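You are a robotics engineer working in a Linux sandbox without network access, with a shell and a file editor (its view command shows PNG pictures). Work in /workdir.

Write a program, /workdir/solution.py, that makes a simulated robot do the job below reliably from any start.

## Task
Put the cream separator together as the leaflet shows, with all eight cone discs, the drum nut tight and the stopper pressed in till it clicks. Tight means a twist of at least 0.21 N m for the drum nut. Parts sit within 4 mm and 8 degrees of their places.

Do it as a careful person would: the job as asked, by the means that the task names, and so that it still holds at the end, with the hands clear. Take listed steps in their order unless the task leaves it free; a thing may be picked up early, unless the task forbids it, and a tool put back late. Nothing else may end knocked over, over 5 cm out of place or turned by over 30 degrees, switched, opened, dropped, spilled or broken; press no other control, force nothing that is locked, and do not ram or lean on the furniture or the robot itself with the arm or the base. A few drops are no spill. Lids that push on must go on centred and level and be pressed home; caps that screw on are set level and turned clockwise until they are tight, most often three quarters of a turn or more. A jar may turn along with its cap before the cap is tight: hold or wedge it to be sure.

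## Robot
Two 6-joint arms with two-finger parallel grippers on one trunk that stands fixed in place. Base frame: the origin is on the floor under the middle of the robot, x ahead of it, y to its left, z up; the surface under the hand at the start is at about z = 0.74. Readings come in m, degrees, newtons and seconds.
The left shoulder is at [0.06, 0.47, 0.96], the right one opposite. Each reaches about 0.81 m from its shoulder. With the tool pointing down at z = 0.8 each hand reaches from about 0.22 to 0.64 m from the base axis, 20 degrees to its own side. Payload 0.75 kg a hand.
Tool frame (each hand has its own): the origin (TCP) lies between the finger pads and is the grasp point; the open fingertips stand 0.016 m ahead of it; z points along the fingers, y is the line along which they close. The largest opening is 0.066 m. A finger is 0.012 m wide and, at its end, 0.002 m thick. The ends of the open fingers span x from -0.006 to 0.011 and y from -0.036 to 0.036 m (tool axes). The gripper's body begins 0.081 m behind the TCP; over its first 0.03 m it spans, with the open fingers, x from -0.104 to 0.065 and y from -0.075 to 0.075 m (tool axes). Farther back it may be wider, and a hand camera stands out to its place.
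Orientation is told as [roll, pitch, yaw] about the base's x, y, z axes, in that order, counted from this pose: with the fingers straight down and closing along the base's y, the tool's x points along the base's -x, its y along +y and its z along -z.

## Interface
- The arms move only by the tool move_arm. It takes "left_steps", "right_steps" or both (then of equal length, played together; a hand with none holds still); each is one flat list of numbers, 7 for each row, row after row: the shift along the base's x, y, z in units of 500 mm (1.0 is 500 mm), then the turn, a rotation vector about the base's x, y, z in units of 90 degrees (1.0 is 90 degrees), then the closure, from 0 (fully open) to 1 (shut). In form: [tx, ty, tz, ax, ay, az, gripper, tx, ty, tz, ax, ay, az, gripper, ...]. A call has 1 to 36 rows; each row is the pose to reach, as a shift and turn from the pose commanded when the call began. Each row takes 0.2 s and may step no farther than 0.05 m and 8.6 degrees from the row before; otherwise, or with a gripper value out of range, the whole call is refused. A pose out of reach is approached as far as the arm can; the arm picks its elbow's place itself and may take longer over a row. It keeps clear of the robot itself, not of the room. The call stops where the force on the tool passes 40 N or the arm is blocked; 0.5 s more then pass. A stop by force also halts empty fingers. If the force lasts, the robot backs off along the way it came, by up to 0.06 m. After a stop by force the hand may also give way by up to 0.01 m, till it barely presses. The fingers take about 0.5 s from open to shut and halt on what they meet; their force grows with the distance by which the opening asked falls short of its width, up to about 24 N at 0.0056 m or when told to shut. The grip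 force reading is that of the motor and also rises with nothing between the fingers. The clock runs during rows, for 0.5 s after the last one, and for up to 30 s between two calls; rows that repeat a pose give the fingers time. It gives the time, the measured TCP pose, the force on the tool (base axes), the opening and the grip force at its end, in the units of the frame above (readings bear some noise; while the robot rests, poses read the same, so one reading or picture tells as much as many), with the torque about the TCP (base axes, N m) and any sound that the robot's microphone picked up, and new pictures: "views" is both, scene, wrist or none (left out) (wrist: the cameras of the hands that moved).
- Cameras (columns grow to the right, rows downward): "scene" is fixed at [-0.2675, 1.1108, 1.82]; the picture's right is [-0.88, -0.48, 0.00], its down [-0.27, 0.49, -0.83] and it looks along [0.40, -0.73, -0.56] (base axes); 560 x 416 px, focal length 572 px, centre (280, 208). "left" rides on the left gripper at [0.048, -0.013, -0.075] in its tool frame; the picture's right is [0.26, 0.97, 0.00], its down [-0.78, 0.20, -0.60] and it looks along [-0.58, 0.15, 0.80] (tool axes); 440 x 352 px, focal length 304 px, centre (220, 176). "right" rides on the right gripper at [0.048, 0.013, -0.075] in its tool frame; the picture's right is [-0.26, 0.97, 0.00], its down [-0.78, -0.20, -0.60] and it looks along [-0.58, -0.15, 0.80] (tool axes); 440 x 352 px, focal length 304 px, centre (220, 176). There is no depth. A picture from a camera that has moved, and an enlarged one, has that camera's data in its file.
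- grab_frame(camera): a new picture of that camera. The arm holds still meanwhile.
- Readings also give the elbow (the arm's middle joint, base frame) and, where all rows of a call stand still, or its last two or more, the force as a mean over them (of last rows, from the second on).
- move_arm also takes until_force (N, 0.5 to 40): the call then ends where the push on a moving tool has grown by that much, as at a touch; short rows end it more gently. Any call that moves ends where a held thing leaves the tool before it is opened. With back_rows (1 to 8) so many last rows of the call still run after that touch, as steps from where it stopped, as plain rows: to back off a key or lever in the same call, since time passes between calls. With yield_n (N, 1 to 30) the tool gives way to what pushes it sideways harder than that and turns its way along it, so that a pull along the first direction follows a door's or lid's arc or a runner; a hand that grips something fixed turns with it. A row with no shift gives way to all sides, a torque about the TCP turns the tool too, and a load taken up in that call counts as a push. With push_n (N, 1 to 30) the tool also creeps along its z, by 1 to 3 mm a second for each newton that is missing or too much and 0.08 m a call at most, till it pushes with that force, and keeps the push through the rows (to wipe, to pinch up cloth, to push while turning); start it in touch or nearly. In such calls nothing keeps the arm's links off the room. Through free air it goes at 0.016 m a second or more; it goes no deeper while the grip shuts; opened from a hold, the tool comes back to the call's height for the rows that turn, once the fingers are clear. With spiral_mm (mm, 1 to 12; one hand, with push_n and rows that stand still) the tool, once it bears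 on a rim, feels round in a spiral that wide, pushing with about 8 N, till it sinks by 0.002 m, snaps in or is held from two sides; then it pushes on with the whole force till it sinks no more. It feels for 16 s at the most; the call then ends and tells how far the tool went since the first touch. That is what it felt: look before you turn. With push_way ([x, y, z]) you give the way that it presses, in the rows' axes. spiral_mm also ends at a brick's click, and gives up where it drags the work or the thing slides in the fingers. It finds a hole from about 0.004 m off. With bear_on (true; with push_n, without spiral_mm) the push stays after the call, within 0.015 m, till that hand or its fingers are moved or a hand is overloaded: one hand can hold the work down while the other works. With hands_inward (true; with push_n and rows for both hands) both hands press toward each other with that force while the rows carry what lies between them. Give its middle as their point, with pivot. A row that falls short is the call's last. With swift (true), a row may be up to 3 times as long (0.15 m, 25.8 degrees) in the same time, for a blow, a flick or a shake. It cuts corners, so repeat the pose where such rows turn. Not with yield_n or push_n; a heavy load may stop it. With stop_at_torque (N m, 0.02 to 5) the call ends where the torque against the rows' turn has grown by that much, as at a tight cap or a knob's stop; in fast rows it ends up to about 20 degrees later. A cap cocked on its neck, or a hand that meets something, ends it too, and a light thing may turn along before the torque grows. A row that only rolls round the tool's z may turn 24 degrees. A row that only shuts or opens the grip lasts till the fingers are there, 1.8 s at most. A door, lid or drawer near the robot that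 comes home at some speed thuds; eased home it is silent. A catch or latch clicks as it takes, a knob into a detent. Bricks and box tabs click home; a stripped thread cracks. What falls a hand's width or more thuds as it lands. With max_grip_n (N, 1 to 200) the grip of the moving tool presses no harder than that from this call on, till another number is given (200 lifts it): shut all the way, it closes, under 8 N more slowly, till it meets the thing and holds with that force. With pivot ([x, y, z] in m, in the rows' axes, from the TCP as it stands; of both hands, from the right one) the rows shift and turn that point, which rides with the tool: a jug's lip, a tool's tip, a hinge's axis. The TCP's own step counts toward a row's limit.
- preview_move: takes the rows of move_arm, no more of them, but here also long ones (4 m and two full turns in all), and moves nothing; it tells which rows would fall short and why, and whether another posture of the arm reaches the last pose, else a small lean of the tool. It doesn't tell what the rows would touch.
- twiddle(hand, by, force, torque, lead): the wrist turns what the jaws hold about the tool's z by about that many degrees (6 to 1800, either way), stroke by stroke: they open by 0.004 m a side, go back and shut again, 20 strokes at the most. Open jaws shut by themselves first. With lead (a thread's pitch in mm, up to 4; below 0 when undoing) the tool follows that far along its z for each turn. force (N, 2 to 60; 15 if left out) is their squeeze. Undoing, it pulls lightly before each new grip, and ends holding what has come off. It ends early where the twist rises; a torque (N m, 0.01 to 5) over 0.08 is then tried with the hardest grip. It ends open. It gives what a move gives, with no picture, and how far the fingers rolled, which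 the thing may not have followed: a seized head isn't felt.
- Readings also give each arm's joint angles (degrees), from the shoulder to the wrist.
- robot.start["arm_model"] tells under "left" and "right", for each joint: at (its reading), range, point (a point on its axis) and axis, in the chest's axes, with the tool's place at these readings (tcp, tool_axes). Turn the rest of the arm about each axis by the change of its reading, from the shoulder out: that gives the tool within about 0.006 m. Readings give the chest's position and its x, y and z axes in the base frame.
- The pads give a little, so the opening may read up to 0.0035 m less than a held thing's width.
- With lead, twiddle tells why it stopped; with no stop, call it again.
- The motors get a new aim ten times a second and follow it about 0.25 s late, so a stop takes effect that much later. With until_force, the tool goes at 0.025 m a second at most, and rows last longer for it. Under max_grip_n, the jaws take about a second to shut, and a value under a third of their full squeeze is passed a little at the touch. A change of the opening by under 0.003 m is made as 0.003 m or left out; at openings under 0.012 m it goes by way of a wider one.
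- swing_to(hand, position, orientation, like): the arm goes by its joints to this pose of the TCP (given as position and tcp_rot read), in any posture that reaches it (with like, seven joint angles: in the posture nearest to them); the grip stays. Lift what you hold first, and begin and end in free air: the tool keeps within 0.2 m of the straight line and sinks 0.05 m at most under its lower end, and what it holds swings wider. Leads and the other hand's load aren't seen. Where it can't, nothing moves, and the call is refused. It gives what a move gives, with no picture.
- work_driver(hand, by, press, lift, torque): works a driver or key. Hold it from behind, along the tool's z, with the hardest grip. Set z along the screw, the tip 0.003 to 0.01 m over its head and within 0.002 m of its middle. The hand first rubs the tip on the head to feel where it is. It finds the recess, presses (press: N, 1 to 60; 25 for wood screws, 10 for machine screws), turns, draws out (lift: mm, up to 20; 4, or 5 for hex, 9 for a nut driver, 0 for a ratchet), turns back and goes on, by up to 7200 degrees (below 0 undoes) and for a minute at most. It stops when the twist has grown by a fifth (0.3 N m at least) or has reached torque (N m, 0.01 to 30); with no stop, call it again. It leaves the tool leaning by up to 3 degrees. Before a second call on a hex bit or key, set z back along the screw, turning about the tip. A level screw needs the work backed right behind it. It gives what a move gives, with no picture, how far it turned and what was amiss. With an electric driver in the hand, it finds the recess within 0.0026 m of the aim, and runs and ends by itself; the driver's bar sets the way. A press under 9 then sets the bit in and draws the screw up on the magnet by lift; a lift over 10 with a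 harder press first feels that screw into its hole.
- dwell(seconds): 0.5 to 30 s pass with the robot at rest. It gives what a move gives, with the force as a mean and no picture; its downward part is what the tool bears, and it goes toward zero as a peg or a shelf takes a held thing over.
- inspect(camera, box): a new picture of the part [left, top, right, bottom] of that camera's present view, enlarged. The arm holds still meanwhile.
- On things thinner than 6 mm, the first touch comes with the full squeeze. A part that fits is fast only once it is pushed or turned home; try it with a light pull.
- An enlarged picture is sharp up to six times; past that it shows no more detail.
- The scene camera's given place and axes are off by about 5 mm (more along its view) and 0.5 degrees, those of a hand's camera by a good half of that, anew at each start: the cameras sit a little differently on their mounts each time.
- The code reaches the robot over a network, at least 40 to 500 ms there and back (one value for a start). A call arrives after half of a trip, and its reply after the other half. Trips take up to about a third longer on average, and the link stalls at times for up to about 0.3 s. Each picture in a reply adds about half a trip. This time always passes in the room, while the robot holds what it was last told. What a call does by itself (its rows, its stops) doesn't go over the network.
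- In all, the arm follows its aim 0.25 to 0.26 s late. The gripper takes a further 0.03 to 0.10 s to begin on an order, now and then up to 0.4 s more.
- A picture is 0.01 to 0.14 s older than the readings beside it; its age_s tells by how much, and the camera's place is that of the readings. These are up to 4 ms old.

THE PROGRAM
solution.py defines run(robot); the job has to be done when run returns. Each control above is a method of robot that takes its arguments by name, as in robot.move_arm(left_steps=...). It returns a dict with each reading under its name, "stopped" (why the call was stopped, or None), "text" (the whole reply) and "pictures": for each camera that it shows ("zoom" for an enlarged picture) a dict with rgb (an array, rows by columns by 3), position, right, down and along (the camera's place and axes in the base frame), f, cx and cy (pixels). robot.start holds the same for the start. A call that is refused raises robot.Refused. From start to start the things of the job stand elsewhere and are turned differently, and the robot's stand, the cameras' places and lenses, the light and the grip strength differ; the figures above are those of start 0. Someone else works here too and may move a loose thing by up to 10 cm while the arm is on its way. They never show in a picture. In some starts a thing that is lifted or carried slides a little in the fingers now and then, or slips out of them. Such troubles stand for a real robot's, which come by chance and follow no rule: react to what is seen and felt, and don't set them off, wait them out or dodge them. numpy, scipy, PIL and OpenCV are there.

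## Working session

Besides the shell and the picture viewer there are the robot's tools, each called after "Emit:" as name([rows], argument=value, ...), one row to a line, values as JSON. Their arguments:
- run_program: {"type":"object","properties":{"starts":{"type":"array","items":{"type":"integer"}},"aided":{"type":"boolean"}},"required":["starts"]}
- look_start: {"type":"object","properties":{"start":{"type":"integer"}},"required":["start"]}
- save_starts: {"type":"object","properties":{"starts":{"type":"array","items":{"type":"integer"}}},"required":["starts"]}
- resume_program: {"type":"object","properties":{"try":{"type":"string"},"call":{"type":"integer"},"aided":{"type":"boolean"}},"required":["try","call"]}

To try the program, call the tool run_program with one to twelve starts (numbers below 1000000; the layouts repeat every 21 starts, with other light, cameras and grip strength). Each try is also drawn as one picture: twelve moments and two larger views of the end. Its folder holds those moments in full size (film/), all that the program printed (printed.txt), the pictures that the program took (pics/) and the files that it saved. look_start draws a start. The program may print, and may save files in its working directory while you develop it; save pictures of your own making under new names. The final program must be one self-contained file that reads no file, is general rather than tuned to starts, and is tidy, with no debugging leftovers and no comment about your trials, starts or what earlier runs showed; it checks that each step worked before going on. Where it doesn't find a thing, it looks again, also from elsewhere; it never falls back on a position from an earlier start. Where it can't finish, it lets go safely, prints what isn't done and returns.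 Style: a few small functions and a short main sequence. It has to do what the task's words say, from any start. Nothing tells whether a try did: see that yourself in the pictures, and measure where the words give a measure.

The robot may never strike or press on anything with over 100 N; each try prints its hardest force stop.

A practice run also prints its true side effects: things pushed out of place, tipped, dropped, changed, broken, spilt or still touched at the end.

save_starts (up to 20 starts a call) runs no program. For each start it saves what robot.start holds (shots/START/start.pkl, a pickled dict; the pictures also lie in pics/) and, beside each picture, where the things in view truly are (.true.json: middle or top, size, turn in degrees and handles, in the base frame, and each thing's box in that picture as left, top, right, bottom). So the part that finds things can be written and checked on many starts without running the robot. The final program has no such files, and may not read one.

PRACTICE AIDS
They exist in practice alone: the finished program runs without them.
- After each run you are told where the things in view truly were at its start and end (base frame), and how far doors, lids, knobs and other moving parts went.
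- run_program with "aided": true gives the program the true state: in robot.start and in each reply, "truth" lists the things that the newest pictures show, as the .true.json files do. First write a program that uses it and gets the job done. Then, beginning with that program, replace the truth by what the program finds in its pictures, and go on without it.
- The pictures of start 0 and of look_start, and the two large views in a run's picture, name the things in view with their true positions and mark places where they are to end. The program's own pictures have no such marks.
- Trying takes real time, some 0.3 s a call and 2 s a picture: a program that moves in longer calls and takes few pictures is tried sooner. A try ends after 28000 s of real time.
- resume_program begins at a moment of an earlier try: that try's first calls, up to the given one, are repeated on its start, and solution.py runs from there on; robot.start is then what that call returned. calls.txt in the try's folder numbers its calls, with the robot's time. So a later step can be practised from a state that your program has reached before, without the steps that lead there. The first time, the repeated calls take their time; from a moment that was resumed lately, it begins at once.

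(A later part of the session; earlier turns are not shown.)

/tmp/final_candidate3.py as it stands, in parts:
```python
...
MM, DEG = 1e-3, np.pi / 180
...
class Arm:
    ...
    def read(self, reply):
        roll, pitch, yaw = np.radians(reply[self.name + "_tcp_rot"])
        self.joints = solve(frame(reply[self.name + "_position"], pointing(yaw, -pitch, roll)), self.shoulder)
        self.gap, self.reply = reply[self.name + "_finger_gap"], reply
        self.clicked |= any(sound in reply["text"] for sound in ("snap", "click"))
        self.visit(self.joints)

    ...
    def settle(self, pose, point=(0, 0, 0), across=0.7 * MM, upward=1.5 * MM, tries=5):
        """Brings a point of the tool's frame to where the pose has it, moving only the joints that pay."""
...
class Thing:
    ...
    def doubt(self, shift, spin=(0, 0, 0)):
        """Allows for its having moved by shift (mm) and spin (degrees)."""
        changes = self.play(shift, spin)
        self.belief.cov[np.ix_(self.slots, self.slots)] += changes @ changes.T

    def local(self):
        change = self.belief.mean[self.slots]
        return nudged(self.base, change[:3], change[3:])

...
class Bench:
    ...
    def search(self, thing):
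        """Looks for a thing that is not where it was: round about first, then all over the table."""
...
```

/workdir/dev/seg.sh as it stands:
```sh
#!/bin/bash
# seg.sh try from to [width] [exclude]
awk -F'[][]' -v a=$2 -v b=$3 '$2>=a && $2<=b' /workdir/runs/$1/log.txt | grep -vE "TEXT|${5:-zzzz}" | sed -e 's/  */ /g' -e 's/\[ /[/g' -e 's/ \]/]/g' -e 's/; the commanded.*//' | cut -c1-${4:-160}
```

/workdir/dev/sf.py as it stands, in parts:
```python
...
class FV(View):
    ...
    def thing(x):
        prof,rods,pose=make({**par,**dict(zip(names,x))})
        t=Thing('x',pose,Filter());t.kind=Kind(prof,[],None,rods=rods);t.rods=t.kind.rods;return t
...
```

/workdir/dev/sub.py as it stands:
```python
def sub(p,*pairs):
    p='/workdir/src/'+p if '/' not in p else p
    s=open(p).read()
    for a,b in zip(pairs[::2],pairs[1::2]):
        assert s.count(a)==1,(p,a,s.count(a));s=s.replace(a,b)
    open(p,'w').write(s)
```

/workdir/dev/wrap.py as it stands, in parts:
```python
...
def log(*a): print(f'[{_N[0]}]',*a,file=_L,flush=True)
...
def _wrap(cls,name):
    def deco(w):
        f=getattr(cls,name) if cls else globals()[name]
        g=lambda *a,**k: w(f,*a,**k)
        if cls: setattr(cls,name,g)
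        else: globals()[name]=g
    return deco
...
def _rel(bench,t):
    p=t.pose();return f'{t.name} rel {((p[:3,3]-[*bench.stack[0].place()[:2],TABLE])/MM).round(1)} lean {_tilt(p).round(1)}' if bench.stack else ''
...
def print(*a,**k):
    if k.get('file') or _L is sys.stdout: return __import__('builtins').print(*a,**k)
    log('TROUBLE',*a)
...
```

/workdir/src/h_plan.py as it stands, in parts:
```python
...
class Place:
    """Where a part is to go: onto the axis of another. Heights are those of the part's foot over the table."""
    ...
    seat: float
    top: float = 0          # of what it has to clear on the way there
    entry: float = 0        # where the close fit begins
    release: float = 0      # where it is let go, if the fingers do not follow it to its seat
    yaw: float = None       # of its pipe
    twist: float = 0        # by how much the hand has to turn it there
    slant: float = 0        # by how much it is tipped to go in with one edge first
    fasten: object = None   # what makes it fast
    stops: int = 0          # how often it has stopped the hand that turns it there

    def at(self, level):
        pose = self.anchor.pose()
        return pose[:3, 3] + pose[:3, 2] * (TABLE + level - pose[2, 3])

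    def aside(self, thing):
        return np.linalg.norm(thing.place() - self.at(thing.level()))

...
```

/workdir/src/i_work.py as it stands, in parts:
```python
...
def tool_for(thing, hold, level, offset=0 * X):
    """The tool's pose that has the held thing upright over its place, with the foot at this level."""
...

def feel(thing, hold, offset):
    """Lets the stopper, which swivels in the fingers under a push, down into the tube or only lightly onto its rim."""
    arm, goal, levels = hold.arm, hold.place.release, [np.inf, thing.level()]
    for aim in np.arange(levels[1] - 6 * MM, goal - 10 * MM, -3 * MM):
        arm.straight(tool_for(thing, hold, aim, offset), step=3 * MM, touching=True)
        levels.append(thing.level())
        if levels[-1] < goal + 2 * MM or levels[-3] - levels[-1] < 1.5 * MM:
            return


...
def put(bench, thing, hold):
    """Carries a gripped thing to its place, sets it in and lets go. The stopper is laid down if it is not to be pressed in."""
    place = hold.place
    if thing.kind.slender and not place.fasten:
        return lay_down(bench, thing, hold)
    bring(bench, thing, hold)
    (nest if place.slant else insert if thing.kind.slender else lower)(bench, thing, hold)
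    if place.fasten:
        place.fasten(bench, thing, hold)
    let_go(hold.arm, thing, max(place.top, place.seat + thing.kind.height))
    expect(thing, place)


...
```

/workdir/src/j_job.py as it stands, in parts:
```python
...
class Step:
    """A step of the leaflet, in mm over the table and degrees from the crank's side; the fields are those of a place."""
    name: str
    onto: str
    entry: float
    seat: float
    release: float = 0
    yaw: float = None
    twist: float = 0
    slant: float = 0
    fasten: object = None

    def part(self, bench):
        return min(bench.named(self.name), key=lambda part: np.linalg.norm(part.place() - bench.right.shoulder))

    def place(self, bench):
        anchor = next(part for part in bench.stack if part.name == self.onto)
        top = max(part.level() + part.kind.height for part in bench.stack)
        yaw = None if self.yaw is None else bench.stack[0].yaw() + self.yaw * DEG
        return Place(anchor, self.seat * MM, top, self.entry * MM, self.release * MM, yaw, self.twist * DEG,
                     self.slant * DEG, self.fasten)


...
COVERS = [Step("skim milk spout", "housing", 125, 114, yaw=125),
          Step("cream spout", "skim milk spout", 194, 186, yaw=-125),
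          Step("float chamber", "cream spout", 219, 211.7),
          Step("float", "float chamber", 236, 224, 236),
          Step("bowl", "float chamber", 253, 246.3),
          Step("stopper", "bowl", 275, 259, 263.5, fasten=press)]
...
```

```bash
cd /workdir; python3 - <<'E'
import re,glob,numpy as np
names=['drum base','skim milk spout','cream spout','float chamber','float','bowl','stopper']
R=[]
for d in sorted(glob.glob('runs/0[45]*/log.txt')):
    last={}
    for l in open(d):
        m=re.search(r'MOVED \w+ (.+?) rel \[\s*(\S+)\s+(\S+)\s+(\S+?)\s*\]',l)
        if m and m[1] in names: last[m[1]]=np.array([float(x) for x in m.groups()[1:]])
    if all(n in last and np.hypot(*last[n][:2])<10 for n in names[1:]):
        R.append([last[n][:2] for n in names[1:]])
        print(d[5:17].ljust(13),' '.join(f'{np.hypot(*last[n][:2]):4.1f}' for n in names[1:]),'| float-ch %.1f'%np.hypot(*(last['float']-last['float chamber'])[:2]))
R=np.array(R);print(len(R));print('abs rms',np.sqrt((R**2).sum(2).mean(0)).round(2));print('mean',R.mean(0).round(1).tolist())
print('step rms',[round(float(np.sqrt(((R[:,a]-R[:,b])**2).sum(1).mean())),2) for a,b in((1,0),(2,1),(3,2),(4,2),(5,4))])
print('share>3.7',(np.hypot(R[...,0],R[...,1])>3.7).mean(0).round(2))
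E
```

```text
042_start12/   0.7  1.1  1.6  0.5  2.4  2.7 | float-ch 1.8
042_start17/   1.5  2.8  3.4  4.1  4.0  3.8 | float-ch 0.9
042_start2/l   1.0  2.1  2.4  2.3  3.0  5.9 | float-ch 0.9
042_start6/l   0.9  2.4  3.0  2.3  3.5  4.6 | float-ch 0.8
046_start24/   0.8  1.2  1.8  2.1  3.4  6.0 | float-ch 0.3
046_start54/   0.8  1.5  1.6  4.2  1.7  2.8 | float-ch 2.6
046_start59/   1.4  1.8  2.9  2.4  3.7  4.0 | float-ch 0.5
049_start36/   0.7  2.4  1.4  1.4  1.8  2.8 | float-ch 1.3
050_start63/   0.7  1.8  2.7  4.2  1.6  2.2 | float-ch 2.4
050_start66/   0.8  2.1  1.8  1.2  0.5  2.5 | float-ch 2.9
050_start67/   0.7  1.7  1.3  2.9  1.3  3.0 | float-ch 1.6
051_start68/   0.4  0.3  1.0  1.5  2.7  4.5 | float-ch 1.5
051_start70/   0.5  0.6  1.3  0.7  0.8  1.6 | float-ch 1.6
051_start71/   1.3  3.0  3.9  4.8  4.7  5.5 | float-ch 2.2
051_start72/   0.4  0.7  1.5  2.5  2.3  2.1 | float-ch 1.5
051_start74/   1.2  1.3  1.7  1.5  2.0  3.2 | float-ch 0.8
051_start76/   1.4  2.6  2.7  2.1  2.3  3.2 | float-ch 0.8
054_start77/   0.6  1.8  1.1  1.1  0.9  0.4 | float-ch 1.5
054_start78/   0.7  2.0  1.6  1.2  2.2  2.2 | float-ch 0.5
054_start82/   0.9  0.8  0.3  2.0  0.8  0.5 | float-ch 1.8
055_start65/   0.5  1.3  1.6  1.3  1.6  1.9 | float-ch 0.7
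055_start69/   0.3  0.8  2.0  2.5  2.2  4.3 | float-ch 0.6
055_start73/   0.5  0.5  0.8  2.5  2.2  2.3 | float-ch 1.7
055_start75/   0.9  1.6  1.4  2.8  2.5  4.3 | float-ch 1.5
055_start80/   0.8  1.7  3.1  4.0  3.1  4.1 | float-ch 1.0
055_start81/   0.6  2.1  3.1  4.7  2.2  5.3 | float-ch 1.8
26
abs rms [0.87 1.77 2.15 2.71 2.51 3.62]
mean [[0.4, 0.1], [1.1, 0.6], [1.2, 0.9], [1.3, 0.9], [1.3, 0.9], [1.9, 1.9]]
step rms [1.28, 1.11, 1.51, 1.11, 1.81]
share>3.7 [0.   0.   0.04 0.23 0.12 0.42]
```

```bash
cd /workdir; cat dev/mk.sh dev/r14.py dev/r1.py; sed -n 120,200p dev/wrap.py; dev/seg.sh 055_start81 1000 1200 170 "look|truth" | head -90
```

```text
#!/bin/bash
# mk.sh runfile LAST [try tag]
cd /workdir
{ cat src/*.py; echo; echo "DRAW=${DRAW:-True};LAST=$2;FIRST=${FIRST:-0}"; if [ -n "$3" ]; then echo "RESUME='$(ls -d /workdir/runs/$3*)/ck_$4.pkl'"; else echo "RESUME=None"; fi; cat dev/wrap.py dev/$1.py; } > solution.py
python3 -m py_compile solution.py
[ -n "$3" ] && grep -h "CHECKPOINT $4 " runs/$3*/log.txt; ls -d runs/$3* | tail -1
def run(robot):
    bench,first=devstart(robot)
    try:
        if first is None:
            bench.survey();first=14
            checkpoint(bench,0,0)
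            make_way(bench,STEPS,2*HARD-3)
        for i in range(first,LAST):
            checkpoint(bench,i,i);log('STEP',i,STEPS[i].name)
            assemble(bench,STEPS[i])
        checkpoint(bench,LAST,LAST);log('ALL DONE')
    except Trouble as e: log('GAVE UP',e)
    bench.park()
def run(robot):
    bench,first=devstart(robot)
    try:
        if first is None:
            bench.survey();first=FIRST
            for t in bench.things: log(t.name,t.place().round(4).tolist(),round(bearing(t.pose()[:3,0])/DEG))
        for i in range(first,LAST):
            checkpoint(bench,i,i);log('STEP',i,STEPS[i].name)
            if i in (0,14): make_way(bench,*((COVERS,EASY) if i else (STEPS,2*HARD-3)))
            assemble(bench,STEPS[i])
        checkpoint(bench,LAST,LAST);log('ALL DONE')
    except Trouble as e: log('GAVE UP',e)
    bench.park()
    t=time.time();r=f(b,arm,goal,*a,**k);log('  go',arm.name,(goal/DEG).round(),'err',(arm.tool()[:3,3]-arm.tool(goal)[:3,3])/MM,f'{time.time()-t:.1f}s');return r
def _held(arm):
    return ' '.join(f'foot {t.level()/MM:.1f}' for t in (_B[0].things if _B[0] else []) if t.holder is arm)
@_wrap(None,'twist')
def _(f,thing,hold,*a,**k):
    r=f(thing,hold,*a,**k);arm=hold.arm;log('  twist az',round(hold.putting/DEG),'got',round(bearing(-arm.tool()[:3,0])/DEG),_held(arm),'F',arm.reply[arm.name+'_ft_force'],'M',arm.reply[arm.name+'_moment']);return r
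_SAG=[]
@_wrap(Arm,'play')
def _(f,arm,path,*a,**k):
    j0=arm.joints;r=f(arm,path,*a,**k);_SAG.append((arm.name,arm.aim,arm.joints,path[-1]-path[max(-4,-len(path))],path[-1]-j0));return r
STEPS=DRUM+COVERS
def devstart(robot):
    robot=_Robot(robot)
    if RESUME:
        bench,_N[0],extra=_load(RESUME,robot)
        pass
    else: bench,extra=Bench(robot),None
    _B[0]=bench
    return bench,extra
@_wrap(Bench,'tour')
def _(f,b,arm,*a):
    vs=f(b,arm,*a);_TOUR.extend((arm.name,v.joints,v.pic) for v in vs);pickle.dump((arm.robot.start,_TOUR),open('tour.pkl','wb'));return vs
_TOUR=[]
@_wrap(View,'__init__')
def _(f,v,arm,picture): f(v,arm,picture);v.pic=picture
@_wrap(None,'lay_down')
def _(f,b,t,h):
    log(' MOVE laydown');r=f(b,t,h);log(' MOVED laydown',t.middle().round(3).tolist(),_tilt(t.pose()));return r
@_wrap(None,'feel')
def _(f,t,h,o):
    f(t,h,o);log(' MOVE peck',round(t.level()/MM,1))
[1000] grip 0.0 -> 7.6 33.0 moved [0.1 0.1 0.1]
[1004] go right [41. 34. 51. 17. 87. 113.] err [2.4 1. 0.6] 5.1s
[1006] straight to z 261.0 err [0.3 -0.5 -4.4] F [14.8, 13.3, 1.7] gap 7.6 foot 220.5
[1008] settle [-0.1 -0.6 -2.2] -> [-0.4 -0.2 -0.8] rot [-0.2 -0.1 0.5] calls 1 F [9.1, 8.6, -0.6]
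[1008] settle [-0.4 -0.2 0.] -> [-0.4 -0.2 0.] rot [-0.2 -0.1 0.5] calls 0 F [9.1, 8.6, -0.6]
[1009] straight to z 245.7 err [-1.4 0.3 4.2] F [14.5, 11.8, 3.9] gap 7.6 foot 214.4
[1011] settle [-1.5 0.6 0.] -> [-0.9 0.8 0.1] rot [0.4 -0.1 0.1] calls 2 F [13.3, 12.5, 4.4]
[1012] straight to z 243.3 err [-0.4 0.6 6.5] F [-0.6, -0.3, 7.1] gap 7.6 foot 214.8
[1016] grip 17.6 -> 17.7 0.0 moved [1.1 -0.3 -1.8]
[1018] grip 66.0 -> 66.0 0.0 moved [-0.1 0. -0.1]
[1019] go right [37. 32. 43. 20. 84. 134.] err [-1.3 0.6 0.9] 0.6s
[1020] MOVED True float chamber rel [-0. 3.1 211.5] lean [0.1 0.3] yaw -27 aside 1.2 over 0.1
[1020] CHECKPOINT 17 1743s
[1020] STEP 17 float
[1020] MOVE float [0.451, 0.084, 0.74] left cost 2.3 tilt -40 side 1 az 60 144 to float chamber [0.47, -0.043]
[1021] grip 66.0 -> 65.8 0.1 moved [-2.8 0.1 -0.4]
[1023] go left [-31. 52. 68. -43. 65. -66.] err [0.8 -0.2 3.2] 5.0s
[1025] straight to z 33.7 err [-0.9 -1.1 0.] F [-13.2, 8.8, 4.1] gap 65.8 
[1026] settle [-0.8 -1.1 0.1] -> [0.6 -0.3 -0.3] rot [0.3 -0.3 -0.1] calls 1 F [-13.4, 8.8, 3.9]
[1027] straight to z 18.7 err [-1.8 -0.7 0.1] F [-11.6, 7.4, 5.3] gap 65.8 
[1030] settle [-1.9 -0.7 0.1] -> [-0.6 0.5 0.] rot [-0.2 0.4 -0.5] calls 3 F [2.3, -2.1, 0.4]
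[1032] settle [-1.1 0.9 0.4] -> [0.4 0.5 0.3] rot [0.1 0.2 0.1] calls 1 F [0.1, -1.0, 1.5]
[1033] grip 0.0 -> 52.4 33.0 moved [0.9 0.2 -0.1]
[1038] go left [-56. 37. 49. 15. 55. 160.] err [1.3 -1.7 -4.6] 12.4s
[1040] straight to z 277.8 err [-0.2 -1.6 -2.1] F [12.8, -19.1, 3.7] gap 52.4 foot 257.1
[1041] settle [-0.1 -1.6 0.] -> [-0.2 -0.2 -0.8] rot [0.3 0.2 0.4] calls 1 F [7.9, -12.0, -0.8]
[1042] straight to z 262.9 err [-0.3 0.5 1.4] F [9.7, -13.8, 1.6] gap 52.4 foot 245.6
[1042] settle [-0.2 0.6 0.] -> [-0.2 0.6 0.] rot [0.2 -0.1 0.2] calls 0 F [9.7, -13.8, 1.6]
[1043] straight to z 260.6 err [0.2 1.1 -1.8] F [6.2, -11.8, -0.2] gap 52.4 foot 240.3
[1050] settle [0. 0.4 -0.5] -> [0.2 1.2 -0.9] rot [-1. -0.4 -2.3] calls 6 F [1.7, -0.4, -3.7]
[1052] settle [0.3 1.2 0.] -> [1.4 -0.8 2.5] rot [-1.6 -0.8 -2.5] calls 2 F [4.8, -8.3, -1.1]
[1053] straight to z 254.2 err [1.5 0.4 5.6] F [-10.2, 17.8, -4.4] gap 52.4 foot 240.7
[1056] straight to z 267.3 err [-0.7 -0.2 4.3] F [-11.3, 16.7, -5.1] gap 52.4 foot 252.1
[1063] settle [-0.9 0.1 6.5] -> [0.4 0.2 0.4] rot [0.8 0.6 0.7] calls 6 F [-5.9, 10.1, -1.4]
[1063] settle [0.3 0.2 0.] -> [0.3 0.2 0.] rot [0.8 0.6 0.7] calls 0 F [-5.9, 10.1, -1.4]
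[1064] straight to z 254.3 err [0.5 -0.8 1.6] F [13.0, -20.2, 2.5] gap 52.4 foot 236.6
[1068] grip 62.4 -> 62.3 0.0 moved [-0. 0. 0.1]
[1070] grip 66.0 -> 66.0 0.2 moved [0.1 0.5 0.]
[1073] go right [46. 19. 65. -1. 76. -3.] err [1.4 -2.6 1.5] 4.9s
[1074] MOVED True float rel [1. 4.6 223.1] lean [-1. -0.2] yaw 83 aside 1.9 over -0.4
[1074] CHECKPOINT 18 1791s
[1074] STEP 18 bowl
[1074] MOVE bowl [0.533, -0.515, 0.741] right cost 0.4 tilt -10 side -1 az 336 300 to float chamber [0.47, -0.043]
[1075] grip 66.0 -> 66.0 0.0 moved [-0.3 0.4 -0.]
[1076] go right [-20. 33. 80. 7. 77. 0.] err [-1.4 4.7 0.1] 1.5s
[1078] straight to z 109.4 err [1.5 -1.5 0.8] F [1.4, 0.2, 2.8] gap 22.1 
[1082] settle [1.7 -1.5 0.7] -> [-0.4 -1. 0.6] rot [0.2 0.2 -0.3] calls 4 F [-9.9, 3.5, 0.1]
[1083] straight to z 79.9 err [0.8 -0.8 0.2] F [0.8, -0.6, 3.0] gap 22.1 
[1083] settle [0.9 -0.7 0.2] -> [0.9 -0.7 0.2] rot [0.2 -0.2 0.1] calls 0 F [0.8, -0.6, 3.0]
[1084] settle [0.5 -0.5 0.] -> [0.5 -0.5 0.] rot [0.2 -0.2 0.1] calls 0 F [1.1, 0.0, 3.1]
[1085] grip 0.0 -> 2.5 33.2 moved [-0.6 1.2 -0.5]
[1089] go right [46. 25. 50. 5. 94. 106.] err [-0.4 1.7 -9.2] 4.8s
[1091] straight to z 337.5 err [0.8 -0.9 0.2] F [14.3, 14.4, 4.1] gap 2.5 foot 258.9
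[1097] settle [0.7 -1.3 2.2] -> [-0.1 0.3 1.1] rot [0.3 -0.3 0.5] calls 5 F [6.6, 6.6, -2.3]
[1097] settle [-0.1 0.3 0.] -> [-0.1 0.3 0.] rot [0.3 -0.3 0.5] calls 0 F [6.6, 6.6, -2.3]
[1098] straight to z 324.7 err [0.3 -0.6 0.3] F [12.6, 13.4, 3.9] gap 2.5 foot 246.7
[1102] grip 12.5 -> 12.6 0.0 moved [-0.2 0. 2.9]
[1104] grip 66.0 -> 66.0 0.1 moved [-0. 0.1 -0.]
[1105] go right [33. 25. 46. 29. 82. 131.] err [-0.8 1.2 -0.1] 1.3s
[1106] MOVED True bowl rel [1.1 1.9 246.5] lean [0. 0.3] yaw -39 aside 1.0 over 0.5
[1106] CHECKPOINT 19 1818s
[1106] STEP 19 stopper
[1106] MOVE stopper [0.691, -0.197, 0.744] right cost 3.3 tilt -48 side 1 az 240 204 to bowl [0.471, -0.044]
[1107] grip 66.0 -> 66.0 0.1 moved [0. -0.3 0.2]
[1108] go right [14. 55. 50. 44. 49. 110.] err [1.4 -2.3 3.8] 1.6s
[1110] straight to z 119.4 err [1.4 -2.4 -1.5] F [3.2, -0.3, 4.0] gap 39.8 
[1113] settle [1.5 -2.5 -1.6] -> [0.2 -0.5 0.1] rot [0.1 0. 0.3] calls 3 F [-15.3, -4.0, -0.1]
[1114] straight to z 101.4 err [1.4 0.3 4.1] F [-1.1, 0.1, 3.8] gap 39.8 
[1115] settle [1.4 0.3 4.2] -> [0. -0.6 -0.3] rot [0.1 -0.1 0.1] calls 1 F [-4.0, -1.9, 2.2]
[1117] settle [-0.3 -0.5 -1.] -> [0.7 -0.1 -0.3] rot [-0.1 -0.1 -0.1] calls 1 F [-3.1, -1.5, 4.1]
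[1118] grip 0.0 -> 21.9 32.9 moved [0.6 0.4 0.2]
[1122] go right [53. 25. 42. -24. 72. -153.] err [-1.9 -0. -4.5] 8.2s
[1124] straight to z 440.7 err [0.9 1.3 1.6] F [11.9, 13.7, 8.5] gap 22.1 foot 343.7
[1125] settle [1.3 2. 0.] -> [-0.6 0.4 -0.1] rot [0.3 -0.2 -0.3] calls 1 F [9.2, 12.6, 5.3]
[1126] straight to z 430.3 err [-1.5 1.5 0.3] F [9.8, 13.9, 7.4] gap 22.1 foot 331.9
[1128] settle [-1.3 1.5 0.] -> [0.3 0.3 -0.8] rot [0.1 -0.3 -0.2] calls 2 F [9.3, 13.3, 6.6]
[1129] straight to z 417.8 err [0.9 -0.6 0.4] F [7.5, 13.2, 5.2] gap 22.1 foot 319.5
[1130] settle [0.8 -0.4 0.] -> [-0. 0.6 0.1] rot [0.5 -0.1 0.2] calls 1 F [7.7, 14.2, 5.1]
[1131] straight to z 406.3 err [0.7 -0.9 0.7] F [10.6, 13.6, 5.4] gap 22.1 foot 308.3
[1132] settle [0.8 -1. 0.] -> [0.4 -0.3 -0.2] rot [0.1 -0.2 0.2] calls 1 F [11.6, 13.1, 6.1]
[1133] straight to z 394.8 err [-0.2 -0.2 0.5] F [7.4, 10.5, 3.8] gap 22.1 foot 296.6
[1133] settle [0.1 0.2 0.] -> [0.1 0.2 0.] rot [0.2 -0.2 0.2] calls 0 F [7.4, 10.5, 3.8]
[1134] straight to z 383.3 err [-0. -0.2 0.3] F [8.8, 12.2, 4.4] gap 22.1 foot 285.0
[1134] settle [-0.1 0.2 0.] -> [-0.1 0.2 0.] rot [0.2 0. -0.2] calls 0 F [8.8, 12.2, 4.4]
[1135] straight to z 379.7 err [-1. -0.2 0.8] F [8.5, 11.1, 4.2] gap 22.1 foot 281.8
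[1136] straight to z 388.7 err [-0.8 -1.3 -0.3] F [-1.7, -1.1, -7.0] gap 22.1 foot 289.7
[1137] straight to z 408.7 err [-2.5 0.8 3.4] F [-11.2, -13.6, -9.5] gap 22.1 foot 313.4
[1139] straight to z 391.5 err [1.8 -2. -1.4] F [11.2, 12.5, 5.2] gap 22.1 foot 291.6
[1141] settle [1.6 -1.4 0.] -> [0.5 -0.3 -0.2] rot [0.3 -0. -0.2] calls 1 F [8.6, 10.1, 3.2]
[1142] straight to z 378.6 err [0.7 -0.2 2.7] F [8.0, 9.7, 5.2] gap 22.1 foot 282.7
```

```bash
cd /workdir; python3 - <<'E'
exec(open('dev/sub.py').read())
sub('h_plan.py','''    stops: int = 0          # how often''','''    centred: bool = False   # whether its play is used to line it up with the housing
    stops: int = 0          # how often''')
sub('j_job.py','''    fasten: object = None

''','''    fasten: object = None
    centred: bool = False

''','''self.slant * DEG, self.fasten)''','''self.slant * DEG, self.fasten, self.centred)''',
'''194, 186, yaw=-125)''','''194, 186, yaw=-125, centred=True)''',
'''219, 211.7)''','''219, 211.7, centred=True)''',
'''236, 224, 236)''','''236, 224, 236, centred=True)''',
'''253, 246.3)''','''253, 246.3, centred=True)''')
sub('i_work.py','''def feel(thing, hold, offset):''','''def centre(bench, thing, hold):
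    """Shifts a part that is in its place onto the housing's axis, so that the play does not add up along the tower."""
    level = thing.level()
    offset = Place(bench.stack[0], 0).at(level) - hold.place.at(level)
    hold.arm.settle(tool_for(thing, hold, level, offset), thing.local()[:3, 3], 0.5 * MM, 2 * MM, tries=4)
    hold.place.anchor.doubt((0.4, 0.4, 0))


def feel(thing, hold, offset):''','''    if place.fasten:
        place.fasten(bench, thing, hold)
    let_go''','''    if place.centred:
        centre(bench, thing, hold)
    if place.fasten:
        place.fasten(bench, thing, hold)
    let_go''')
E
cat >> dev/wrap.py <<'E'
@_wrap(None,'centre')
def _(f,b,t,h):
    a=_rel(b,t);f(b,t,h);log(' MOVE centre',a,'->',_rel(b,t)[len(t.name):])
E
DRAW=False dev/mk.sh r14 20
```

```text
runs/058_start93
```

Emit:
run_program(starts=[88,81,71,80,63,93], aided=true)

```text
start 88: the program ran to its end; ended at 500 s after 291 calls; force stops 0; side effects: none; picture: runs/059_start88/film.png
truly, at the start (base frame, m): drum base middle [0.311, -0.202, 0.787], turned 31.0 degrees; sealing ring middle [0.33, -0.334, 0.754], turned -89.0 degrees; disc carrier middle [0.597, -0.036, 0.769], turned 110.0 degrees; cone disc middle [0.262, 0.218, 0.771], turned -94.0 degrees; cone disc middle [0.256, 0.132, 0.771], turned -94.0 degrees; cone disc middle [0.25, 0.046, 0.771], turned -94.0 degrees; cone disc middle [0.244, -0.039, 0.771], turned -94.0 degrees; cone disc middle [0.348, 0.212, 0.771], turned -94.0 degrees; cone disc middle [0.342, 0.126, 0.771], turned -94.0 degrees; cone disc middle [0.336, 0.04, 0.771], turned -94.0 degrees; cone disc middle [0.33, -0.046, 0.771], turned -94.0 degrees; necked top disc middle [0.637, -0.193, 0.759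], turned 158.0 degrees; drum hood middle [0.581, 0.193, 0.777], turned 161.0 degrees; skim milk spout middle [0.284, -0.502, 0.779], turned -80.0 degrees; cream spout middle [0.481, -0.45, 0.756], turned -62.0 degrees; float chamber middle [0.404, -0.785, 0.76], turned 153.0 degrees
truly, at the end (base frame, m): drum base middle [0.311, -0.202, 0.787], turned 31.0 degrees; sealing ring middle [0.33, -0.334, 0.754], turned -89.0 degrees; disc carrier middle [0.597, -0.036, 0.769], turned 110.0 degrees; cone disc middle [0.262, 0.218, 0.771], turned -94.0 degrees; cone disc middle [0.256, 0.132, 0.771], turned -94.0 degrees; cone disc middle [0.244, -0.039, 0.771], turned -94.0 degrees; cone disc middle [0.348, 0.212, 0.771], turned -94.0 degrees; cone disc middle [0.342, 0.126, 0.771], turned -94.0 degrees; cone disc middle [0.336, 0.04, 0.771], turned -94.0 degrees; cone disc middle [0.33, -0.046, 0.771], turned -94.0 degrees; necked top disc middle [0.637, -0.193, 0.759], turned 158.0 degrees; drum hood middle [0.581, 0.193, 0.777], turned 161.0 degrees; skim milk spout middle [0.452, -0.22, 0.893], turned 125.0 degrees; cream spout middle [0.458, -0.272, 0.942], turned -124.0 degrees; float chamber middle [0.472, -0.251, 0.972], turned -156.0 degrees; milk float middle [0.471, -0.252, 0.973], turned -16.0 degrees

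start 81: the program ran to its end; ended at 592 s after 333 calls; force stops 0; side effects: none; picture: runs/059_start81/film.png
truly, at the start (base frame, m): drum base middle [0.327, 0.006, 0.787], turned -59.0 degrees; sealing ring middle [0.318, -0.105, 0.754], turned -84.0 degrees; disc carrier middle [0.556, 0.163, 0.769], turned -36.0 degrees; cone disc middle [0.272, 0.404, 0.771], turned -88.0 degrees; cone disc middle [0.275, 0.318, 0.771], turned -88.0 degrees; cone disc middle [0.277, 0.232, 0.771], turned -88.0 degrees; cone disc middle [0.358, 0.406, 0.771], turned -88.0 degrees; cone disc middle [0.36, 0.32, 0.771], turned -88.0 degrees; cone disc middle [0.363, 0.234, 0.771], turned -88.0 degrees; cone disc middle [0.365, 0.148, 0.771], turned -88.0 degrees; necked top disc middle [0.667, -0.089, 0.759], turned 15.0 degrees; drum hood middle [0.465, 0.334, 0.777], turned 6.0 degrees; skim milk spout middle [0.273, -0.261, 0.779], turned -87.0 degrees; cream spout middle [0.528, -0.29, 0.756], turned 108.0 degrees; float chamber middle [0.34, -0.57, 0.76], turned -29.0 degrees; milk float middle [0.455, 0.08, 0.749], turned 65.0 degrees
truly, at the end (base frame, m): drum base middle [0.327, 0.006, 0.787], turned -59.0 degrees; sealing ring middle [0.318, -0.105, 0.754], turned -84.0 degrees; disc carrier middle [0.563, 0.258, 0.769], turned -40.0 degrees; cone disc middle [0.275, 0.318, 0.771], turned -88.0 degrees; cone disc middle [0.277, 0.232, 0.771], turned -88.0 degrees; cone disc middle [0.28, 0.146, 0.771], turned -88.0 degrees; cone disc middle [0.36, 0.32, 0.771], turned -88.0 degrees; cone disc middle [0.363, 0.234, 0.771], turned -88.0 degrees; cone disc middle [0.365, 0.148, 0.771], turned -88.0 degrees; necked top disc middle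 [0.667, -0.089, 0.759], turned 15.0 degrees; drum hood middle [0.465, 0.334, 0.777], turned 6.0 degrees; skim milk spout middle [0.453, -0.019, 0.893], turned 123.0 degrees; cream spout middle [0.456, -0.072, 0.942], turned -127.0 degrees; float chamber middle [0.472, -0.051, 0.972], turned -58.0 degrees; milk float middle [0.473, -0.051, 0.973], turned 99.0 degrees; milk tank middle [0.473, -0.051, 1.031], turned 58.0 degrees

start 71: the program ran to its end; ended at 345 s after 152 calls; force stops 0; side effects: none; picture: runs/059_start71/film.png
truly, at the start (base frame, m): drum base middle [0.315, -0.116, 0.787], turned -99.0 degrees; sealing ring middle [0.271, -0.215, 0.754], turned -88.0 degrees; disc carrier middle [0.632, -0.179, 0.769], turned -62.0 degrees; cone disc middle [0.248, 0.249, 0.771], turned -89.0 degrees; cone disc middle [0.249, 0.163, 0.771], turned -89.0 degrees; cone disc middle [0.251, 0.077, 0.771], turned -89.0 degrees; cone disc middle [0.253, -0.009, 0.771], turned -89.0 degrees; cone disc middle [0.334, 0.251, 0.771], turned -89.0 degrees; cone disc middle [0.335, 0.165, 0.771], turned -89.0 degrees; cone disc middle [0.337, 0.079, 0.771], turned -89.0 degrees; cone disc middle [0.339, -0.007, 0.771], turned -89.0 degrees; necked top disc middle [0.556, 0.006, 0.759], turned -94.0 degrees; drum hood middle [0.487, 0.137, 0.777], turned -108.0 degrees; skim milk spout middle [0.278, -0.362, 0.779], turned -91.0 degrees; cream spout middle [0.435, -0.373, 0.756], turned -82.0 degrees; float chamber middle [0.39, -0.578, 0.76], turned -34.0 degrees
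truly, at the end (base frame, m): drum base middle [0.315, -0.116, 0.787], turned -99.0 degrees; sealing ring middle [0.271, -0.215, 0.754], turned -88.0 degrees; disc carrier middle [0.632, -0.179, 0.769], turned -62.0 degrees; cone disc middle [0.248, 0.249, 0.771], turned -89.0 degrees; cone disc middle [0.249, 0.163, 0.771], turned -89.0 degrees; cone disc middle [0.251, 0.077, 0.771], turned -89.0 degrees; cone disc middle [0.253, -0.009, 0.771], turned -89.0 degrees; cone disc middle [0.334, 0.251, 0.771], turned -89.0 degrees; cone disc middle [0.335, 0.165, 0.771], turned -89.0 degrees; cone disc middle [0.337, 0.079, 0.771], turned -89.0 degrees; cone disc middle [0.339, -0.007, 0.771], turned -89.0 degrees; necked top disc middle [0.556, 0.006, 0.759], turned -94.0 degrees; drum hood middle [0.487, 0.137, 0.777], turned -108.0 degrees; skim milk spout middle [0.453, -0.12, 0.893], turned 124.0 degrees; cream spout middle [0.458, -0.172, 0.942], turned -125.0 degrees; float chamber middle [0.474, -0.15, 0.972], turned -23.0 degrees

start 80: the program ran to its end; ended at 942 s after 477 calls; force stops 0; side effects: none; picture: runs/059_start80/film.png
truly, at the start (base frame, m): drum base middle [0.393, -0.16, 0.787], turned -34.0 degrees; sealing ring middle [0.37, -0.283, 0.754], turned -83.0 degrees; disc carrier middle [0.625, 0.035, 0.769], turned -107.0 degrees; cone disc middle [0.304, 0.263, 0.771], turned -87.0 degrees; cone disc middle [0.308, 0.177, 0.771], turned -87.0 degrees; cone disc middle [0.312, 0.091, 0.771], turned -87.0 degrees; cone disc middle [0.316, 0.005, 0.771], turned -87.0 degrees; cone disc middle [0.39, 0.267, 0.771], turned -87.0 degrees; cone disc middle [0.394, 0.181, 0.771], turned -87.0 degrees; cone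 disc middle [0.398, 0.095, 0.771], turned -87.0 degrees; cone disc middle [0.401, 0.009, 0.771], turned -87.0 degrees; necked top disc middle [0.688, -0.141, 0.759], turned -91.0 degrees; drum hood middle [0.538, 0.197, 0.777], turned -85.0 degrees; skim milk spout middle [0.328, -0.436, 0.779], turned -79.0 degrees; cream spout middle [0.513, -0.416, 0.756], turned -59.0 degrees; float chamber middle [0.402, -0.627, 0.76], turned 28.0 degrees
truly, at the end (base frame, m): drum base middle [0.393, -0.16, 0.787], turned -34.0 degrees; cone disc middle [0.304, 0.263, 0.771], turned -87.0 degrees; cone disc middle [0.308, 0.177, 0.771], turned -87.0 degrees; cone disc middle [0.312, 0.091, 0.771], turned -87.0 degrees; cone disc middle [0.316, 0.005, 0.771], turned -87.0 degrees; cone disc middle [0.39, 0.267, 0.771], turned -87.0 degrees; cone disc middle [0.394, 0.181, 0.771], turned -87.0 degrees; cone disc middle [0.398, 0.095, 0.771], turned -87.0 degrees; cone disc middle [0.401, 0.009, 0.771], turned -87.0 degrees; necked top disc middle [0.278, -0.68, 0.759], turned -13.0 degrees; drum hood middle [0.538, 0.197, 0.777], turned -85.0 degrees; skim milk spout middle [0.501, -0.171, 0.893], turned 125.0 degrees; cream spout middle [0.506, -0.222, 0.942], turned -125.0 degrees; float chamber middle [0.522, -0.2, 0.972], turned 38.0 degrees; milk float middle [0.523, -0.201, 0.973], turned -82.0 degrees; milk tank middle [0.522, -0.2, 1.031], turned -24.0 degrees

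start 63: the program ran to its end; ended at 609 s after 298 calls; force stops 0; side effects: none; picture: runs/059_start63/film.png
truly, at the start (base frame, m): drum base middle [0.257, -0.197, 0.787], turned -101.0 degrees; sealing ring middle [0.329, -0.301, 0.754], turned -83.0 degrees; disc carrier middle [0.436, -0.054, 0.769], turned -20.0 degrees; cone disc middle [0.239, 0.172, 0.771], turned -88.0 degrees; cone disc middle [0.243, 0.086, 0.771], turned -88.0 degrees; cone disc middle [0.246, 0.0, 0.771], turned -88.0 degrees; cone disc middle [0.25, -0.086, 0.771], turned -88.0 degrees; cone disc middle [0.325, 0.175, 0.771], turned -88.0 degrees; cone disc middle [0.329, 0.089, 0.771], turned -88.0 degrees; cone disc middle [0.332, 0.003, 0.771], turned -88.0 degrees; cone disc middle [0.336, -0.083, 0.771], turned -88.0 degrees; necked top disc middle [0.615, -0.008, 0.759], turned -7.0 degrees; drum hood middle [0.486, 0.125, 0.777], turned -179.0 degrees; skim milk spout middle [0.352, -0.483, 0.779], turned 139.0 degrees; cream spout middle [0.707, -0.306, 0.756], turned 31.0 degrees; float chamber middle [0.38, -0.819, 0.76], turned -28.0 degrees
truly, at the end (base frame, m): drum base middle [0.257, -0.197, 0.787], turned -101.0 degrees; sealing ring middle [0.329, -0.301, 0.754], turned -83.0 degrees; disc carrier middle [0.436, -0.054, 0.769], turned -20.0 degrees; cone disc middle [0.239, 0.172, 0.771], turned -88.0 degrees; cone disc middle [0.243, 0.086, 0.771], turned -88.0 degrees; cone disc middle [0.246, 0.0, 0.771], turned -88.0 degrees; cone disc middle [0.25, -0.086, 0.771], turned -88.0 degrees; cone disc middle [0.325, 0.175, 0.771], turned -88.0 degrees; cone disc middle [0.329, 0.089, 0.771], turned -88.0 degrees; cone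 disc middle [0.332, 0.003, 0.771], turned -88.0 degrees; cone disc middle [0.336, -0.083, 0.771], turned -88.0 degrees; necked top disc middle [0.615, -0.008, 0.759], turned -7.0 degrees; drum hood middle [0.486, 0.125, 0.777], turned -179.0 degrees; skim milk spout middle [0.453, -0.219, 0.893], turned 121.0 degrees; cream spout middle [0.456, -0.272, 0.942], turned -127.0 degrees; float chamber middle [0.471, -0.25, 0.972], turned 66.0 degrees

start 93: the simulator could not run this start; take another
```

```bash
cd /workdir; for s in 88 81 71 80 63; do echo == $s; grep -E "MOVE centre|MOVED|GAVE|TROUBLE|CHECKPOINT 20|ALL DONE" runs/059_start$s/log.txt | cut -c1-170; done; ls runs/059_start93; tail -3 runs/059_start93/log.txt; ps aux --sort=-%cpu | head -5 | cut -c1-200; df -h /workdir /tmp
```

```text
== 88
[77]  MOVED True skim milk spout rel [  0.3   1.2 113.9] lean [-0.1  0.3] yaw 125 aside 0.9 over 0.1
[105]  MOVE centre cream spout rel [  0.9   2.  186.5] lean [-0.7  0.6] ->  rel [ -0.    1.1 186.6] lean [-0.6  0.7]
[111]  MOVED True cream spout rel [  0.2   0.3 185.3] lean [-0.1 -0.1] yaw -125 aside 1.0 over -0.6
[135]  MOVE centre float chamber rel [  1.2   1.4 211.2] lean [-0.1 -0.2] ->  rel [  0.1   1.  210.9] lean [0.1 0. ]
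[141]  MOVED True float chamber rel [  0.5   1.5 211.2] lean [-0.2  0.2] yaw 49 aside 0.6 over -0.2
[179]  MOVE centre float rel [ -1.6   2.3 235.9] lean [-0.1 -0.1] ->  rel [ -1.    0.4 236.1] lean [ 0.1 -0.1]
[185]  MOVED True float rel [ -1.5  -0.2 224.7] lean [0.1 1.5] yaw -46 aside 2.6 over 1.5
[214]  MOVE centre bowl rel [  0.    1.3 246.8] lean [-0.1 -0. ] ->  rel [ -1.9   0.3 246. ] lean [-0.1  0.3]
[220]  MOVED True bowl rel [ -1.1   1.6 246.4] lean [-0.1  0.2] yaw 38 aside 1.6 over 0.3
[287]  MOVED True stopper rel [ -1.7   2.6 258.6] lean [ 0.1 -1.5] yaw 12 aside 2.0 over -0.2
[287] CHECKPOINT 20 683s
[287] ALL DONE
== 81
[86]  MOVED True skim milk spout rel [ -0.    0.6 113.2] lean [0.3 0.1] yaw 123 aside 0.4 over -0.6
[135]  MOVE centre cream spout rel [  0.2   1.5 185.3] lean [0.  0.1] ->  rel [  0.4   0.3 185.3] lean [0.2 0.1]
[141]  MOVED True cream spout rel [  0.    0.6 184.6] lean [-0.1  0. ] yaw -126 aside 0.8 over -1.3
[163]  MOVE centre float chamber rel [ -1.3   1.5 213.7] lean [-0.2 -0.3] ->  rel [  0.2   0.2 214.3] lean [-0.1 -0.4]
[169]  MOVED True float chamber rel [  0.2   0.4 210.8] lean [0.3 0.3] yaw -27 aside 0.8 over -0.5
[207]  MOVE centre float rel [ -1.    1.5 238. ] lean [ 1.  -0.2] ->  rel [  0.4   0.9 237.4] lean [ 0.6 -0.5]
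[215]  MOVED True float rel [  0.9   1.1 223.3] lean [-1.6 -0.2] yaw 33 aside 1.0 over 0.1
[249]  MOVE centre bowl rel [ -1.2  -0.2 248.1] lean [-0.2 -0. ] ->  rel [  0.6   0.4 248.2] lean [-0.4 -0.4]
[255]  MOVED True bowl rel [  1.2   0.1 246.8] lean [-0.   0.3] yaw -39 aside 1.1 over 0.8
[328]  MOVED True stopper rel [  0.7  -0.  256. ] lean [0.3 0.3] yaw -36 aside 0.0 over -2.9
[328] CHECKPOINT 20 780s
[328] ALL DONE
== 71
[73]  MOVED True skim milk spout rel [  0.6   0.3 113.8] lean [ 0.7 -0.1] yaw 124 aside 0.3 over 0.5
[98]  MOVE centre cream spout rel [  1.5   0.5 186.8] lean [-0.  -0.9] ->  rel [  0.9   0.1 186.3] lean [ 0.2 -0.7]
[104]  MOVED True cream spout rel [  1.1  -0.  185.6] lean [ 0.5 -0.2] yaw -125 aside 0.3 over 0.1
[142]  MOVE centre float chamber rel [  2.3   0.5 212.2] lean [ 0.1 -0.7] ->  rel [  0.4  -0.5 212. ] lean [ 0.6 -0.3]
[148]  MOVED True float chamber rel [  1.3  -0.3 211.5] lean [ 0.2 -0. ] yaw 16 aside 0.5 over 0.0
[148] GAVE UP the float is not in its place
== 80
[82]  MOVED laydown [0.287, -0.19, 0.75] [ 38.2 -42.5]
[84]  MOVED True stopper rel [-274.5   61.7    6.8] lean [ 36.  -44.3] yaw -50 aside 454.2 over -10.7
[120]  MOVED True necked disc rel [-245.7 -480.3   -0.9] lean [ 0.5 -0.1] yaw 65 aside 0.5 over -0.7
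[123] TROUBLE the skim milk spout is not where it was
[130]  MOVED False skim milk spout rel [-217.1 -208.3    5.8] lean [-11.6 -38.2] yaw -78 aside 300.8 over -70.5
[133] TROUBLE the skim milk spout is not where it was
[154]  MOVED False skim milk spout rel [-232.8 -252.3    0. ] lean [-0.1 -0.4] yaw -74 aside 343.3 over -113.6
[200]  MOVED True skim milk spout rel [  1.2  -0.1 112.4] lean [0.5 0.5] yaw 125 aside 1.1 over -0.9
[223]  MOVE centre cream spout rel [  2.   -0.6 185.8] lean [ 0.8 -0. ] ->  rel [  0.4  -0.8 185.3] lean [ 1.4 -0.5]
[229]  MOVED True cream spout rel [  1.5   0.3 183.5] lean [ 0.1 -0. ] yaw -125 aside 0.3 over -2.3
[251]  MOVE centre float chamber rel [  2.4  -0.5 211.1] lean [-0.9 -0.1] ->  rel [  0.   -0.5 210.9] lean [-0.4 -0.2]
[257]  MOVED True float chamber rel [  0.4   0.5 210. ] lean [ 0.  -0.3] yaw 10 aside 1.1 over -1.5
[296]  MOVED True float rel [-25.  259.7   1.1] lean [ 1.7 -0.4] yaw 2 aside 0.7 over 1.9
[336]  MOVE centre float rel [ -1.3   1.  234.6] lean [ 0.8 -2.5] ->  rel [  0.5  -0.7 235. ] lean [-0.5 -0.3]
[342]  MOVED True float rel [  0.6  -2.5 228.8] lean [-2.1  0.6] yaw 38 aside 3.4 over 5.8
[366]  MOVE centre float rel [ -1.5   2.  224.8] lean [0.3 2.8] ->  rel [  2.3   0.5 226.7] lean [0.9 0.8]
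[372]  MOVED True float rel [  0.5   0.2 222.4] lean [-1.4 -0.3] yaw 35 aside 1.3 over -0.9
[399]  MOVE centre bowl rel [ -1.6   1.2 245.3] lean [-0.  -0.2] ->  rel [  1.    0.5 247. ] lean [-0.7  0.2]
[405]  MOVED True bowl rel [  1.8   0.3 244.9] lean [0.2 0.1] yaw 72 aside 2.7 over -1.2
[473]  MOVED True stopper rel [  2.3   0.6 253.9] lean [ 0.3 -0. ] yaw -13 aside 1.1 over -5.1
[473] CHECKPOINT 20 1103s
[473] ALL DONE
== 63
[72]  MOVED True skim milk spout rel [  1.3   0.2 113.7] lean [0.1 0.1] yaw 123 aside 1.2 over -0.2
[109]  MOVE centre cream spout rel [ -1.6   0.2 186.2] lean [0.6 0. ] ->  rel [ -0.3   0.5 185.8] lean [0.3 0. ]
[115]  MOVED True cream spout rel [  0.3   0.8 185. ] lean [0.  0.1] yaw -125 aside 0.5 over -0.9
[143]  MOVE centre float chamber rel [  1.6  -0.5 213. ] lean [-0.4 -0.1] ->  rel [  0.   -0.2 211.9] lean [-0.3 -0.4]
[149]  MOVED True float chamber rel [  0.6  -0.2 211.2] lean [-0.1 -0.2] yaw 98 aside 0.9 over -0.3
[178]  MOVE centre float rel [ -0.   -0.2 233.7] lean [ 0.1 -1.7] ->  rel [  0.3   0.1 234.1] lean [-0.5 -0.3]
[184]  MOVED True float rel [ -0.2  -1.1 235.5] lean [ 2.6 -3.1] yaw -58 aside 1.1 over 13.4
[193] TROUBLE the fingers missed the float
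[199]  MOVED False float rel [  0.8  -0.9 223.9] lean [-0.3 -0.9] yaw -58 aside 1.1 over 0.4
[221]  MOVE centre bowl rel [  0.1   0.6 246.4] lean [ 0.1 -0.3] ->  rel [  0.1   0.6 246.4] lean [ 0.1 -0.3]
[227]  MOVED True bowl rel [ -0.4   0.5 246.4] lean [-0.1  0.2] yaw 32 aside 1.0 over 0.2
[293]  MOVED True stopper rel [  0.9   0.6 258.5] lean [-2.3  0. ] yaw -122 aside 3.2 over -0.3
[293] CHECKPOINT 20 741s
[293] ALL DONE
ck_0.pkl
ck_14.pkl
ck_15.pkl
ck_16.pkl
ck_17.pkl
log.txt
pics
printed.txt
sag.pkl
solution.py
tour.pkl
[140] CHECKPOINT 17 575s
[140] STEP 17 float
[140] GAVE UP the float is not in its place
USER       PID %CPU %MEM    VSZ   RSS TTY      STAT START   TIME COMMAND
root         1  0.5  0.3  67188 15196 ?        S<Ll Dec27   5:46 /process_api --firecracker-init --addr 0.0.0.0:2024 --max-ws-buffer-size 32768 --block-local-connections --log-vsock-port 5002 --contro
root      7764  0.4  0.0      0     0 ?        I    Dec27   3:04 [kdamond.0]
root     16310  0.0  0.0      0     0 ?        I    08:48   0:01 [kworker/1:0-virtio_vsock]
Filesystem      Size  Used Avail Use% Mounted on
/dev/vda        252G   20G   63G  24% /
/dev/vda        252G   20G   63G  24% /
```

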